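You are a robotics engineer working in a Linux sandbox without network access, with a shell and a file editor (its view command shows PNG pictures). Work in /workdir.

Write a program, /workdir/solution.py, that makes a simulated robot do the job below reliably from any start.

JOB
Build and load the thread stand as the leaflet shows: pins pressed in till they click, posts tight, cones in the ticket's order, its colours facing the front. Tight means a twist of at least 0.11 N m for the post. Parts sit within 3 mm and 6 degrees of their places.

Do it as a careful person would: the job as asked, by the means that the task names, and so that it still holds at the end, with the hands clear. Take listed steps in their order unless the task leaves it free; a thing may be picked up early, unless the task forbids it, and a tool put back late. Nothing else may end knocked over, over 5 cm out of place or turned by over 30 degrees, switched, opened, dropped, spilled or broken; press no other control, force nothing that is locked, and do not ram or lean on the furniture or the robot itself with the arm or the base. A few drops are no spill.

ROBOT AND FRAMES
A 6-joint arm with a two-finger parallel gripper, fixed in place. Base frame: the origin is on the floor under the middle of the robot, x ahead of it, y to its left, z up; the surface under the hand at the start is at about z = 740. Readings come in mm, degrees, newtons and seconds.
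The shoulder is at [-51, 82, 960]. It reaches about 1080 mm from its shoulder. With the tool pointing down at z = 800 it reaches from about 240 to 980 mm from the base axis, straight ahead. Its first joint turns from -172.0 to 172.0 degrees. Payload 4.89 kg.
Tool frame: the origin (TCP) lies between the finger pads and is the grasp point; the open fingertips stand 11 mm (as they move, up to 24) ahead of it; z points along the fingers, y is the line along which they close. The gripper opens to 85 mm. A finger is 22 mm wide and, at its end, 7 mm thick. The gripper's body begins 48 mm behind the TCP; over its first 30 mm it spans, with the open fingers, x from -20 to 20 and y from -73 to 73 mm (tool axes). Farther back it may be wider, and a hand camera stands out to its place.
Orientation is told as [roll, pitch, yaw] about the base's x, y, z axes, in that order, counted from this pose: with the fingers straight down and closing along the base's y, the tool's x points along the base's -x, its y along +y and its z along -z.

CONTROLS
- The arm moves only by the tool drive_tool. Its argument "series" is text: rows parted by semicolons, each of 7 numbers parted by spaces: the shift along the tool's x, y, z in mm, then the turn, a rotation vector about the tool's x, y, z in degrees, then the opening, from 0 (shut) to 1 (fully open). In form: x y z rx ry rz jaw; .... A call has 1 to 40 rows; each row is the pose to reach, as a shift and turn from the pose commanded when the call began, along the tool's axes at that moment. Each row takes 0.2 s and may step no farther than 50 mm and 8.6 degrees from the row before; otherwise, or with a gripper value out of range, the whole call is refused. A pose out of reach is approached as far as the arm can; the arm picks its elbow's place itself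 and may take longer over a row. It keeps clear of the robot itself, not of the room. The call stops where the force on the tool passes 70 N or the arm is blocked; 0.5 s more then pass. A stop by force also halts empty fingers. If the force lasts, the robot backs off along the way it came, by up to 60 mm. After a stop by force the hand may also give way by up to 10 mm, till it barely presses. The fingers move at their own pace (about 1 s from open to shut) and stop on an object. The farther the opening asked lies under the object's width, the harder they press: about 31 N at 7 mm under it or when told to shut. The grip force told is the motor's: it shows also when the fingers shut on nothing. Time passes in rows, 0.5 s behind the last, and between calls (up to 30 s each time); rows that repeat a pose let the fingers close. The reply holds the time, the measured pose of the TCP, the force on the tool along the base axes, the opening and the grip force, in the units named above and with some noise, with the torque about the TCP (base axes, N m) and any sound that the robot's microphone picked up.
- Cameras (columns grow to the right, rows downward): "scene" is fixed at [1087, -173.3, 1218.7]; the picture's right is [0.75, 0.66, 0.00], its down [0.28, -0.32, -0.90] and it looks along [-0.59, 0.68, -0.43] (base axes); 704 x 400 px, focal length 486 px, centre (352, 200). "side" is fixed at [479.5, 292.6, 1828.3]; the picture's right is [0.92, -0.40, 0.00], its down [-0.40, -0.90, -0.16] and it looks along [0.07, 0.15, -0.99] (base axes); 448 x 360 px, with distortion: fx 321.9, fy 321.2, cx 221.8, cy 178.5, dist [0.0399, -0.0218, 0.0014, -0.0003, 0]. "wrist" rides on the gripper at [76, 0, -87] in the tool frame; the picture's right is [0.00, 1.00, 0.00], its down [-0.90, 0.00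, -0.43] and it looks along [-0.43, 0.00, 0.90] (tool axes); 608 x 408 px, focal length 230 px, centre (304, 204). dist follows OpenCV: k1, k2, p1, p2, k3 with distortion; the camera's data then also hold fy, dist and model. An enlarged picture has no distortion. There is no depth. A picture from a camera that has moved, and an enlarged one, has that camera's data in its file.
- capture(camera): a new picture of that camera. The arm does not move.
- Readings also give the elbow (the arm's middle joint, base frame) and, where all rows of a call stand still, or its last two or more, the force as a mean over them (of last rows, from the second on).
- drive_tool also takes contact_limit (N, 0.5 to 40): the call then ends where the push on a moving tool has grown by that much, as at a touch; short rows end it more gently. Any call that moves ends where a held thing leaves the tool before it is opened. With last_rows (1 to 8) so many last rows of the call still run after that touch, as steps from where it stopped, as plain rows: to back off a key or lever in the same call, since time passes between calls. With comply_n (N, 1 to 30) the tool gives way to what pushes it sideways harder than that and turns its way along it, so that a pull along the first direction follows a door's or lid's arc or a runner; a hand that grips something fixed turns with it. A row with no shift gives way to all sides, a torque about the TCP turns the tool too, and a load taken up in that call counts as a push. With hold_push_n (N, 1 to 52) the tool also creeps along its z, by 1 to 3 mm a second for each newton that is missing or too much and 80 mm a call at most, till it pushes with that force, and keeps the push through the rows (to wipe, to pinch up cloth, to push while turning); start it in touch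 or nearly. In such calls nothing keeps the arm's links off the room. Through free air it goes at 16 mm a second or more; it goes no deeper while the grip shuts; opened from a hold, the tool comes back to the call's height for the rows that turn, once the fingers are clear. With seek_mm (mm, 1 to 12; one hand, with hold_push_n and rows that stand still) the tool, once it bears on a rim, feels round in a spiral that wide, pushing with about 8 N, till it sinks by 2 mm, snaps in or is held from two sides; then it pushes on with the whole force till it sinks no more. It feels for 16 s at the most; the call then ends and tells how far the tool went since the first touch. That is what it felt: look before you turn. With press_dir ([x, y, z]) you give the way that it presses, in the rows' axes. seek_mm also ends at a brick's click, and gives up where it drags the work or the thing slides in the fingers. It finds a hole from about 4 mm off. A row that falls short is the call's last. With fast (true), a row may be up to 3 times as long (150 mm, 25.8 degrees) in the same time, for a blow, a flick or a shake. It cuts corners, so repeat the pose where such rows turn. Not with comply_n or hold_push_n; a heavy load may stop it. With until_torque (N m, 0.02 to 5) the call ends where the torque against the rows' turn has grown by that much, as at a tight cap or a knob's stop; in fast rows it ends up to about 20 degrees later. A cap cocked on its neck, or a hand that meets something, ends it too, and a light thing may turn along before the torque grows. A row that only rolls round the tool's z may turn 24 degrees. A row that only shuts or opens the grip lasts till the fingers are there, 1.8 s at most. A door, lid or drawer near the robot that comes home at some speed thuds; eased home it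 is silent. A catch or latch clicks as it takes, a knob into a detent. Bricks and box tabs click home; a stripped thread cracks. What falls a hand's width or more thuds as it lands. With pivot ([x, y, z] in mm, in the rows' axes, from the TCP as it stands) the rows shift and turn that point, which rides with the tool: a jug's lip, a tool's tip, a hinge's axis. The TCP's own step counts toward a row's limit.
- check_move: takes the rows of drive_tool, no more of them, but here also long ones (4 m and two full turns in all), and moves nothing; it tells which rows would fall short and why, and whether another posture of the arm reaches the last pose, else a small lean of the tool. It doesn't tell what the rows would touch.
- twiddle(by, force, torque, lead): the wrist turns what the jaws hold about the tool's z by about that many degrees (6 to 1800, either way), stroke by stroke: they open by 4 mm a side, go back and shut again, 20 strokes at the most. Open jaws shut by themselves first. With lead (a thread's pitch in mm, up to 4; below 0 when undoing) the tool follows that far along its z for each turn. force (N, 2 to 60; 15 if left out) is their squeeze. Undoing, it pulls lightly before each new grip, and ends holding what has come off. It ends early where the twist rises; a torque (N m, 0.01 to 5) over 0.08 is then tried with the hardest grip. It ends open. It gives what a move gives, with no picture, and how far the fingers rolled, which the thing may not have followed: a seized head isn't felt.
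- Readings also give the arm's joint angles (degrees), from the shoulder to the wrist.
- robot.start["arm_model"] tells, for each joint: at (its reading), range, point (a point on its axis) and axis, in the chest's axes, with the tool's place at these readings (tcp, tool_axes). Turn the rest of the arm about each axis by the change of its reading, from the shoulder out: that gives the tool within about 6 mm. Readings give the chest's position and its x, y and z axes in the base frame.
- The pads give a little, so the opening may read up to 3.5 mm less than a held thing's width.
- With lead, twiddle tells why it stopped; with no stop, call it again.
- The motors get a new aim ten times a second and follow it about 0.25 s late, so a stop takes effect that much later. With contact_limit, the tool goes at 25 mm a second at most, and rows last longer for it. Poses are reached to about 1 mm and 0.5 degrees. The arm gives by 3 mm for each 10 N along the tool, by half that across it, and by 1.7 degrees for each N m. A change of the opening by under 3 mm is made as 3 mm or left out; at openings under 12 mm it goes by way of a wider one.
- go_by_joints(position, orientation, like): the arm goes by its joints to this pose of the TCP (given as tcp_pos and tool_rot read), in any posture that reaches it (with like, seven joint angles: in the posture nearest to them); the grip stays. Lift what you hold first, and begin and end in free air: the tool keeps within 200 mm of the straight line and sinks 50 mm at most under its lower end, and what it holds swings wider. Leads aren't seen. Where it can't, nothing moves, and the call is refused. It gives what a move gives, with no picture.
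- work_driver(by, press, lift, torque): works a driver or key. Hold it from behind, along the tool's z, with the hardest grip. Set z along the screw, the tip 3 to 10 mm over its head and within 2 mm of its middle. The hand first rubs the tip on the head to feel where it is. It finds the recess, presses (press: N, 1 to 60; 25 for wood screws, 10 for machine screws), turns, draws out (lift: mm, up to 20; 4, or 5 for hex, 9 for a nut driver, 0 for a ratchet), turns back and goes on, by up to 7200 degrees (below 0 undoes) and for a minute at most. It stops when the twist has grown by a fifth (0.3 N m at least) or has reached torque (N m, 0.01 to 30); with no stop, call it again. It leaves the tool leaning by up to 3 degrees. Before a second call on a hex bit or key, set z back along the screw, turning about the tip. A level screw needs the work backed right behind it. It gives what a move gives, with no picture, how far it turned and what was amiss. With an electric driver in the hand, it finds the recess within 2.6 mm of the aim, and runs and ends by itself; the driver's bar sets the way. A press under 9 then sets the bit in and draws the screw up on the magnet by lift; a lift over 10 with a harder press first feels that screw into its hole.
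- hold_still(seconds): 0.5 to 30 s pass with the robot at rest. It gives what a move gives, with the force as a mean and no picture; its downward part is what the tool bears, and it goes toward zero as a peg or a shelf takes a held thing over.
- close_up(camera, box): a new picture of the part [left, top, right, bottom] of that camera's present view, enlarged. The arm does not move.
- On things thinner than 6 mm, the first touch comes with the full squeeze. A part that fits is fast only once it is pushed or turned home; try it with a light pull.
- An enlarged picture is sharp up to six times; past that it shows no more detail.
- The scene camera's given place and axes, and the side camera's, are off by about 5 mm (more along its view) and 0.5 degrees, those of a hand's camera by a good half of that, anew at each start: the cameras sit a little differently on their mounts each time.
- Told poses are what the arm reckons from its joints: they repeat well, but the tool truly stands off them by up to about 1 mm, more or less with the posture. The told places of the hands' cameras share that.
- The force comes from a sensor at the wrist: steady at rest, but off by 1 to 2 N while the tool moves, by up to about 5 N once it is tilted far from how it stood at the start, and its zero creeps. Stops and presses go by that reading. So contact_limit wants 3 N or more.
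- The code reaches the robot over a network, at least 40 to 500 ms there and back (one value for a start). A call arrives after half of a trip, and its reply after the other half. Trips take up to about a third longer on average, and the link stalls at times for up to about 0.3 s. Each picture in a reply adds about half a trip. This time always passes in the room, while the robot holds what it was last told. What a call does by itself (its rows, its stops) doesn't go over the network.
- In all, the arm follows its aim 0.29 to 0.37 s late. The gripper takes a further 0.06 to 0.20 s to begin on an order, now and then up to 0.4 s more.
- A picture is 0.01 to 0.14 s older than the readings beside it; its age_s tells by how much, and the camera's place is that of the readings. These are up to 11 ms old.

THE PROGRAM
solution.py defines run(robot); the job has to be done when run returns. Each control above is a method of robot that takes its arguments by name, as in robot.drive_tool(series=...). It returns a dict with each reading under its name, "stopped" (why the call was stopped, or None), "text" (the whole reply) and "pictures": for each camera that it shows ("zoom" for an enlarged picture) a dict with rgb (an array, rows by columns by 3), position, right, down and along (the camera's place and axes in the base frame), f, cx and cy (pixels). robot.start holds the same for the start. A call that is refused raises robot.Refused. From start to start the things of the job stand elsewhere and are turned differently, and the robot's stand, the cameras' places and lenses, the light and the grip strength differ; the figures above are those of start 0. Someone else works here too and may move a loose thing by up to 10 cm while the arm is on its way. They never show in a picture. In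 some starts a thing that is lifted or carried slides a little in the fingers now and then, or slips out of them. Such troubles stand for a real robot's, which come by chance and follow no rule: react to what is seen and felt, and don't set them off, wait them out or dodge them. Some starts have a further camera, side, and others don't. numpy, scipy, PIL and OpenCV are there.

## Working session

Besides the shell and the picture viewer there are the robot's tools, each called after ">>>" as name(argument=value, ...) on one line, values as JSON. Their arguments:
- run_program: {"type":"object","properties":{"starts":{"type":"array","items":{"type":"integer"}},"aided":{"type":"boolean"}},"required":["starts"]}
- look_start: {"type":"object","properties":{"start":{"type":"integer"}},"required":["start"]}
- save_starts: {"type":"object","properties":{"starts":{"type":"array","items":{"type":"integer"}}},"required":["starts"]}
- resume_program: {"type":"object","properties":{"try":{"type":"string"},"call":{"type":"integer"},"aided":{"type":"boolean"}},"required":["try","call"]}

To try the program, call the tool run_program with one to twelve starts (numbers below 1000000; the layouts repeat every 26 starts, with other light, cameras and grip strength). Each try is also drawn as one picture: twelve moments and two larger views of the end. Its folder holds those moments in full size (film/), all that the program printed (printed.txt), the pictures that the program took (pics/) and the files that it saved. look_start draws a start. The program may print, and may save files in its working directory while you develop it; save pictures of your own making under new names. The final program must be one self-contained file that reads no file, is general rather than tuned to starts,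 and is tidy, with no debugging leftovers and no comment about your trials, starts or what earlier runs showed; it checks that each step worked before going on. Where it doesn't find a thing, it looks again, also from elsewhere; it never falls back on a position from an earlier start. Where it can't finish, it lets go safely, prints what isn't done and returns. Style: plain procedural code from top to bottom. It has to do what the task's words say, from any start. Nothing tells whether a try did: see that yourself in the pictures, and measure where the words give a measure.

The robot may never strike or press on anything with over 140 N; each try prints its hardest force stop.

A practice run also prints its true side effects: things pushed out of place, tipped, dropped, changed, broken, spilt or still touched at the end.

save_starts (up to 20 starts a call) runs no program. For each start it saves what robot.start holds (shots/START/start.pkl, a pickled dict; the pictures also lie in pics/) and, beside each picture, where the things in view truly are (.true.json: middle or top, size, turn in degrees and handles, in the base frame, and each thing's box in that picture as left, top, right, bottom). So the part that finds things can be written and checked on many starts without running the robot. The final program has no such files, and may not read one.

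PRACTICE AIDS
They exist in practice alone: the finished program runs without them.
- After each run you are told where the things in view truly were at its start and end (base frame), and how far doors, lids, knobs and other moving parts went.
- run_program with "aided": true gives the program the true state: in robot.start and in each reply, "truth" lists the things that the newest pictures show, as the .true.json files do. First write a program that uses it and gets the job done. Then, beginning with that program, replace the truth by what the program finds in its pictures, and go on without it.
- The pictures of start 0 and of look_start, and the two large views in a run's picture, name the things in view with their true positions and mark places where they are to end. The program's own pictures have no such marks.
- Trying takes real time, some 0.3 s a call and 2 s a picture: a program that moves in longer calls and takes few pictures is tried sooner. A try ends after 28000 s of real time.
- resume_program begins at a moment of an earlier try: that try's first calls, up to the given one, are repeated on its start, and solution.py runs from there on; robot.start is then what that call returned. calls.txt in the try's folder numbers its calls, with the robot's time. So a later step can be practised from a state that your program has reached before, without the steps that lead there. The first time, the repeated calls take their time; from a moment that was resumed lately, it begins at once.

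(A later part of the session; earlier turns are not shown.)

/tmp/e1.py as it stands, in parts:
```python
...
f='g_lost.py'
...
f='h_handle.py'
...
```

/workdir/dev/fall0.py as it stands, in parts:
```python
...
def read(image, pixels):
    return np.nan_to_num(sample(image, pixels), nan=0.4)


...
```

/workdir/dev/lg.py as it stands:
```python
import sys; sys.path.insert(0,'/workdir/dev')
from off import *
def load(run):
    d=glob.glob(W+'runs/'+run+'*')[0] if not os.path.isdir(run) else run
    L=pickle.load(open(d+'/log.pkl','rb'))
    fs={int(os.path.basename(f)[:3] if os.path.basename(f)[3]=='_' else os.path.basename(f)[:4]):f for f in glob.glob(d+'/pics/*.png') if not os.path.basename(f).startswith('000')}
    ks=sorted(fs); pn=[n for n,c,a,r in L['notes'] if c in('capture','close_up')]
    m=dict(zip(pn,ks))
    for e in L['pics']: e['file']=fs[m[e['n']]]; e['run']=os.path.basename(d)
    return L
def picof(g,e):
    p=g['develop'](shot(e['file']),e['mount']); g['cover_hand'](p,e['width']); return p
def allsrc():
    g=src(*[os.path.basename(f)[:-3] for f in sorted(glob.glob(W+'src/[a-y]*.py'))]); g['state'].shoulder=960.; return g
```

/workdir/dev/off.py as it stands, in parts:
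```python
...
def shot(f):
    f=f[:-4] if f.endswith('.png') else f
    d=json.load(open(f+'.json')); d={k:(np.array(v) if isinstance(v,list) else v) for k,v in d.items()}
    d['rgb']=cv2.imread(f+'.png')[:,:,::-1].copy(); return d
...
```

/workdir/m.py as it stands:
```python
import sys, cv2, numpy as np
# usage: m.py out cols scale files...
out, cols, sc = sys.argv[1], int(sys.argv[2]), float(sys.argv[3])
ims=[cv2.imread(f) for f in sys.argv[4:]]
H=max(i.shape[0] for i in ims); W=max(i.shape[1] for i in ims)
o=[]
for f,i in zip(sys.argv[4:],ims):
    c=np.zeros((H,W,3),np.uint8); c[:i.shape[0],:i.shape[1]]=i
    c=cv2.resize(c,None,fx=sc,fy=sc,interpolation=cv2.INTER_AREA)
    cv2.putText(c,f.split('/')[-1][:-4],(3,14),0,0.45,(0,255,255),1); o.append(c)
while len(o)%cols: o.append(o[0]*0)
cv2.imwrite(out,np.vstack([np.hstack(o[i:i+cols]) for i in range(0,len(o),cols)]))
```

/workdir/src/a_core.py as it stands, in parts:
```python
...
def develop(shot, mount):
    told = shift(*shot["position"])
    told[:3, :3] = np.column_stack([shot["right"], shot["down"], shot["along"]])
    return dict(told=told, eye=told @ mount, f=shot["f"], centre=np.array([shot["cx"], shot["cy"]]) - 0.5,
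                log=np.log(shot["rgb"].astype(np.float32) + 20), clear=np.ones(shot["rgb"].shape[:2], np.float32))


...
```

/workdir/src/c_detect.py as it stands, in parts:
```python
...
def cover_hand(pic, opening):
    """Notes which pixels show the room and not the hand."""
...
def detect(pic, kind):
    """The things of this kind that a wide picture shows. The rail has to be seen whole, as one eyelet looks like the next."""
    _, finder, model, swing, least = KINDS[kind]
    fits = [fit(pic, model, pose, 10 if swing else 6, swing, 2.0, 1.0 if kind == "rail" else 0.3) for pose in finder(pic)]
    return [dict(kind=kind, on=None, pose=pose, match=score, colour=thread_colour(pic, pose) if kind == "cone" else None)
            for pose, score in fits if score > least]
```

View /tmp/m2.png

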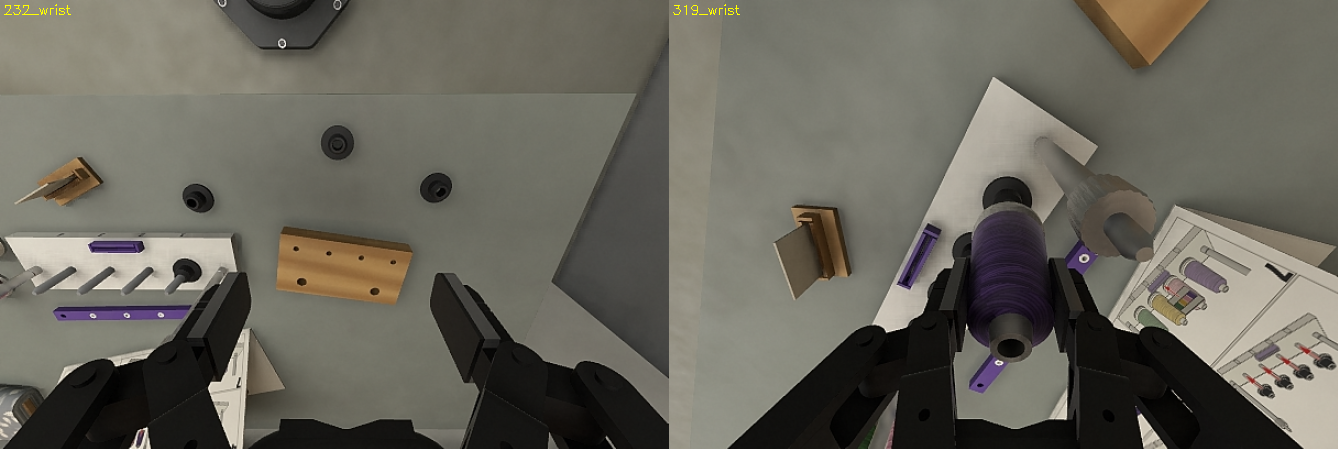

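```bash
cd /workdir && cat > /tmp/mv.py <<'E'
import sys; sys.path.insert(0,'/workdir/dev')
from lg import *
g=allsrc(); st=g['state']; g['dbg']=lambda *a:0; g['dbg_err']=lambda *a:''; globals().update({k:v for k,v in g.items() if not k.startswith('__')})
st.things=[]
def seats(f):
    p=develop(shot(f),np.eye(4)); cover_hand(p,85); return np.array([t['pose'][:2,3] for t in detect(p,'seat')]).reshape(-1,2),p
out=[]
for d in sorted(glob.glob(W+'runs/05[78]_*')):
    if 'seat is not' not in open(d+'/printed.txt').read(): continue
    fs=sorted(glob.glob(d+'/pics/*.png'),key=lambda f:int(os.path.basename(f).split('_')[0])); n=[int(os.path.basename(f).split('_')[0]) for f in fs]
    for i in range(20,len(fs)-2):
        if [f.split('_')[-1][0] for f in fs[i-1:i+3]]==list('wzwz') and n[i+1]-n[i]<=4 and n[i]-n[i-1]>=3 and n[i+2]-n[i+1]>=3:
            a,p=seats(fs[i-1]); b,_=seats(fs[i+1])
            z=develop(shot(fs[i]),np.eye(4)); r=z['eye'][:3,:3]@np.r_[(np.array([304,204])-z['centre'])/z['f'],1]; q=(z['eye'][:3,3]+r*(751-z['eye'][2,3])/r[2])[:2]
            if len(a) and np.linalg.norm(a-q,axis=1).min()<15:
                new=[x for x in b if np.linalg.norm(a-x,axis=1).min()>8 and np.linalg.norm(x-q)<130]
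                print(d[-3:],n[i],'aimed',q.round(),'still there' if len(b) and np.linalg.norm(b-q,axis=1).min()<8 else 'gone','new at',[int(np.linalg.norm(x-q)) for x in new]); out.append(fs[i])
os.system('python3 /workdir/m.py /tmp/m.png 5 0.42 '+' '.join(out))
E
python3 /tmp/mv.py
```

```text
138 215 aimed [426. 446.] gone new at [96]
145 276 aimed [381. 890.] gone new at [97]
148 275 aimed [410. 515.] gone new at [60]
149 214 aimed [391. 290.] gone new at [69]
150 255 aimed [286. 471.] gone new at [58]
151 256 aimed [443. 477.] gone new at [60]
155 255 aimed [340. 564.] gone new at [80]
156 238 aimed [362. 644.] gone new at [51]
157 256 aimed [384. 354.] gone new at [82]
```

View /tmp/m.png

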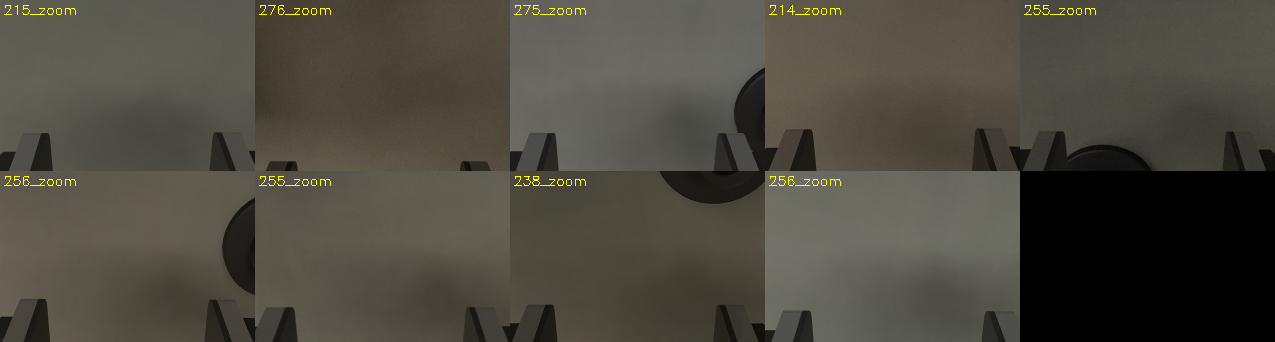

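```bash
cd /workdir && for d in runs/05[78]_*; do cmp -s solution.py $d/solution.py && echo same; done | sort | uniq -c; python3 -c "import ast;print([n.names[0].name if isinstance(n,ast.Import) else n.module for n in ast.parse(open('solution.py').read()).body if isinstance(n,(ast.Import,ast.ImportFrom))])"; grep -c "open(\|truth\|pickle\|dbg" solution.py
```

```text
     24 same
['itertools', 'types', 'cv2', 'numpy', 'scipy.optimize', 'scipy.spatial.transform']
0
```

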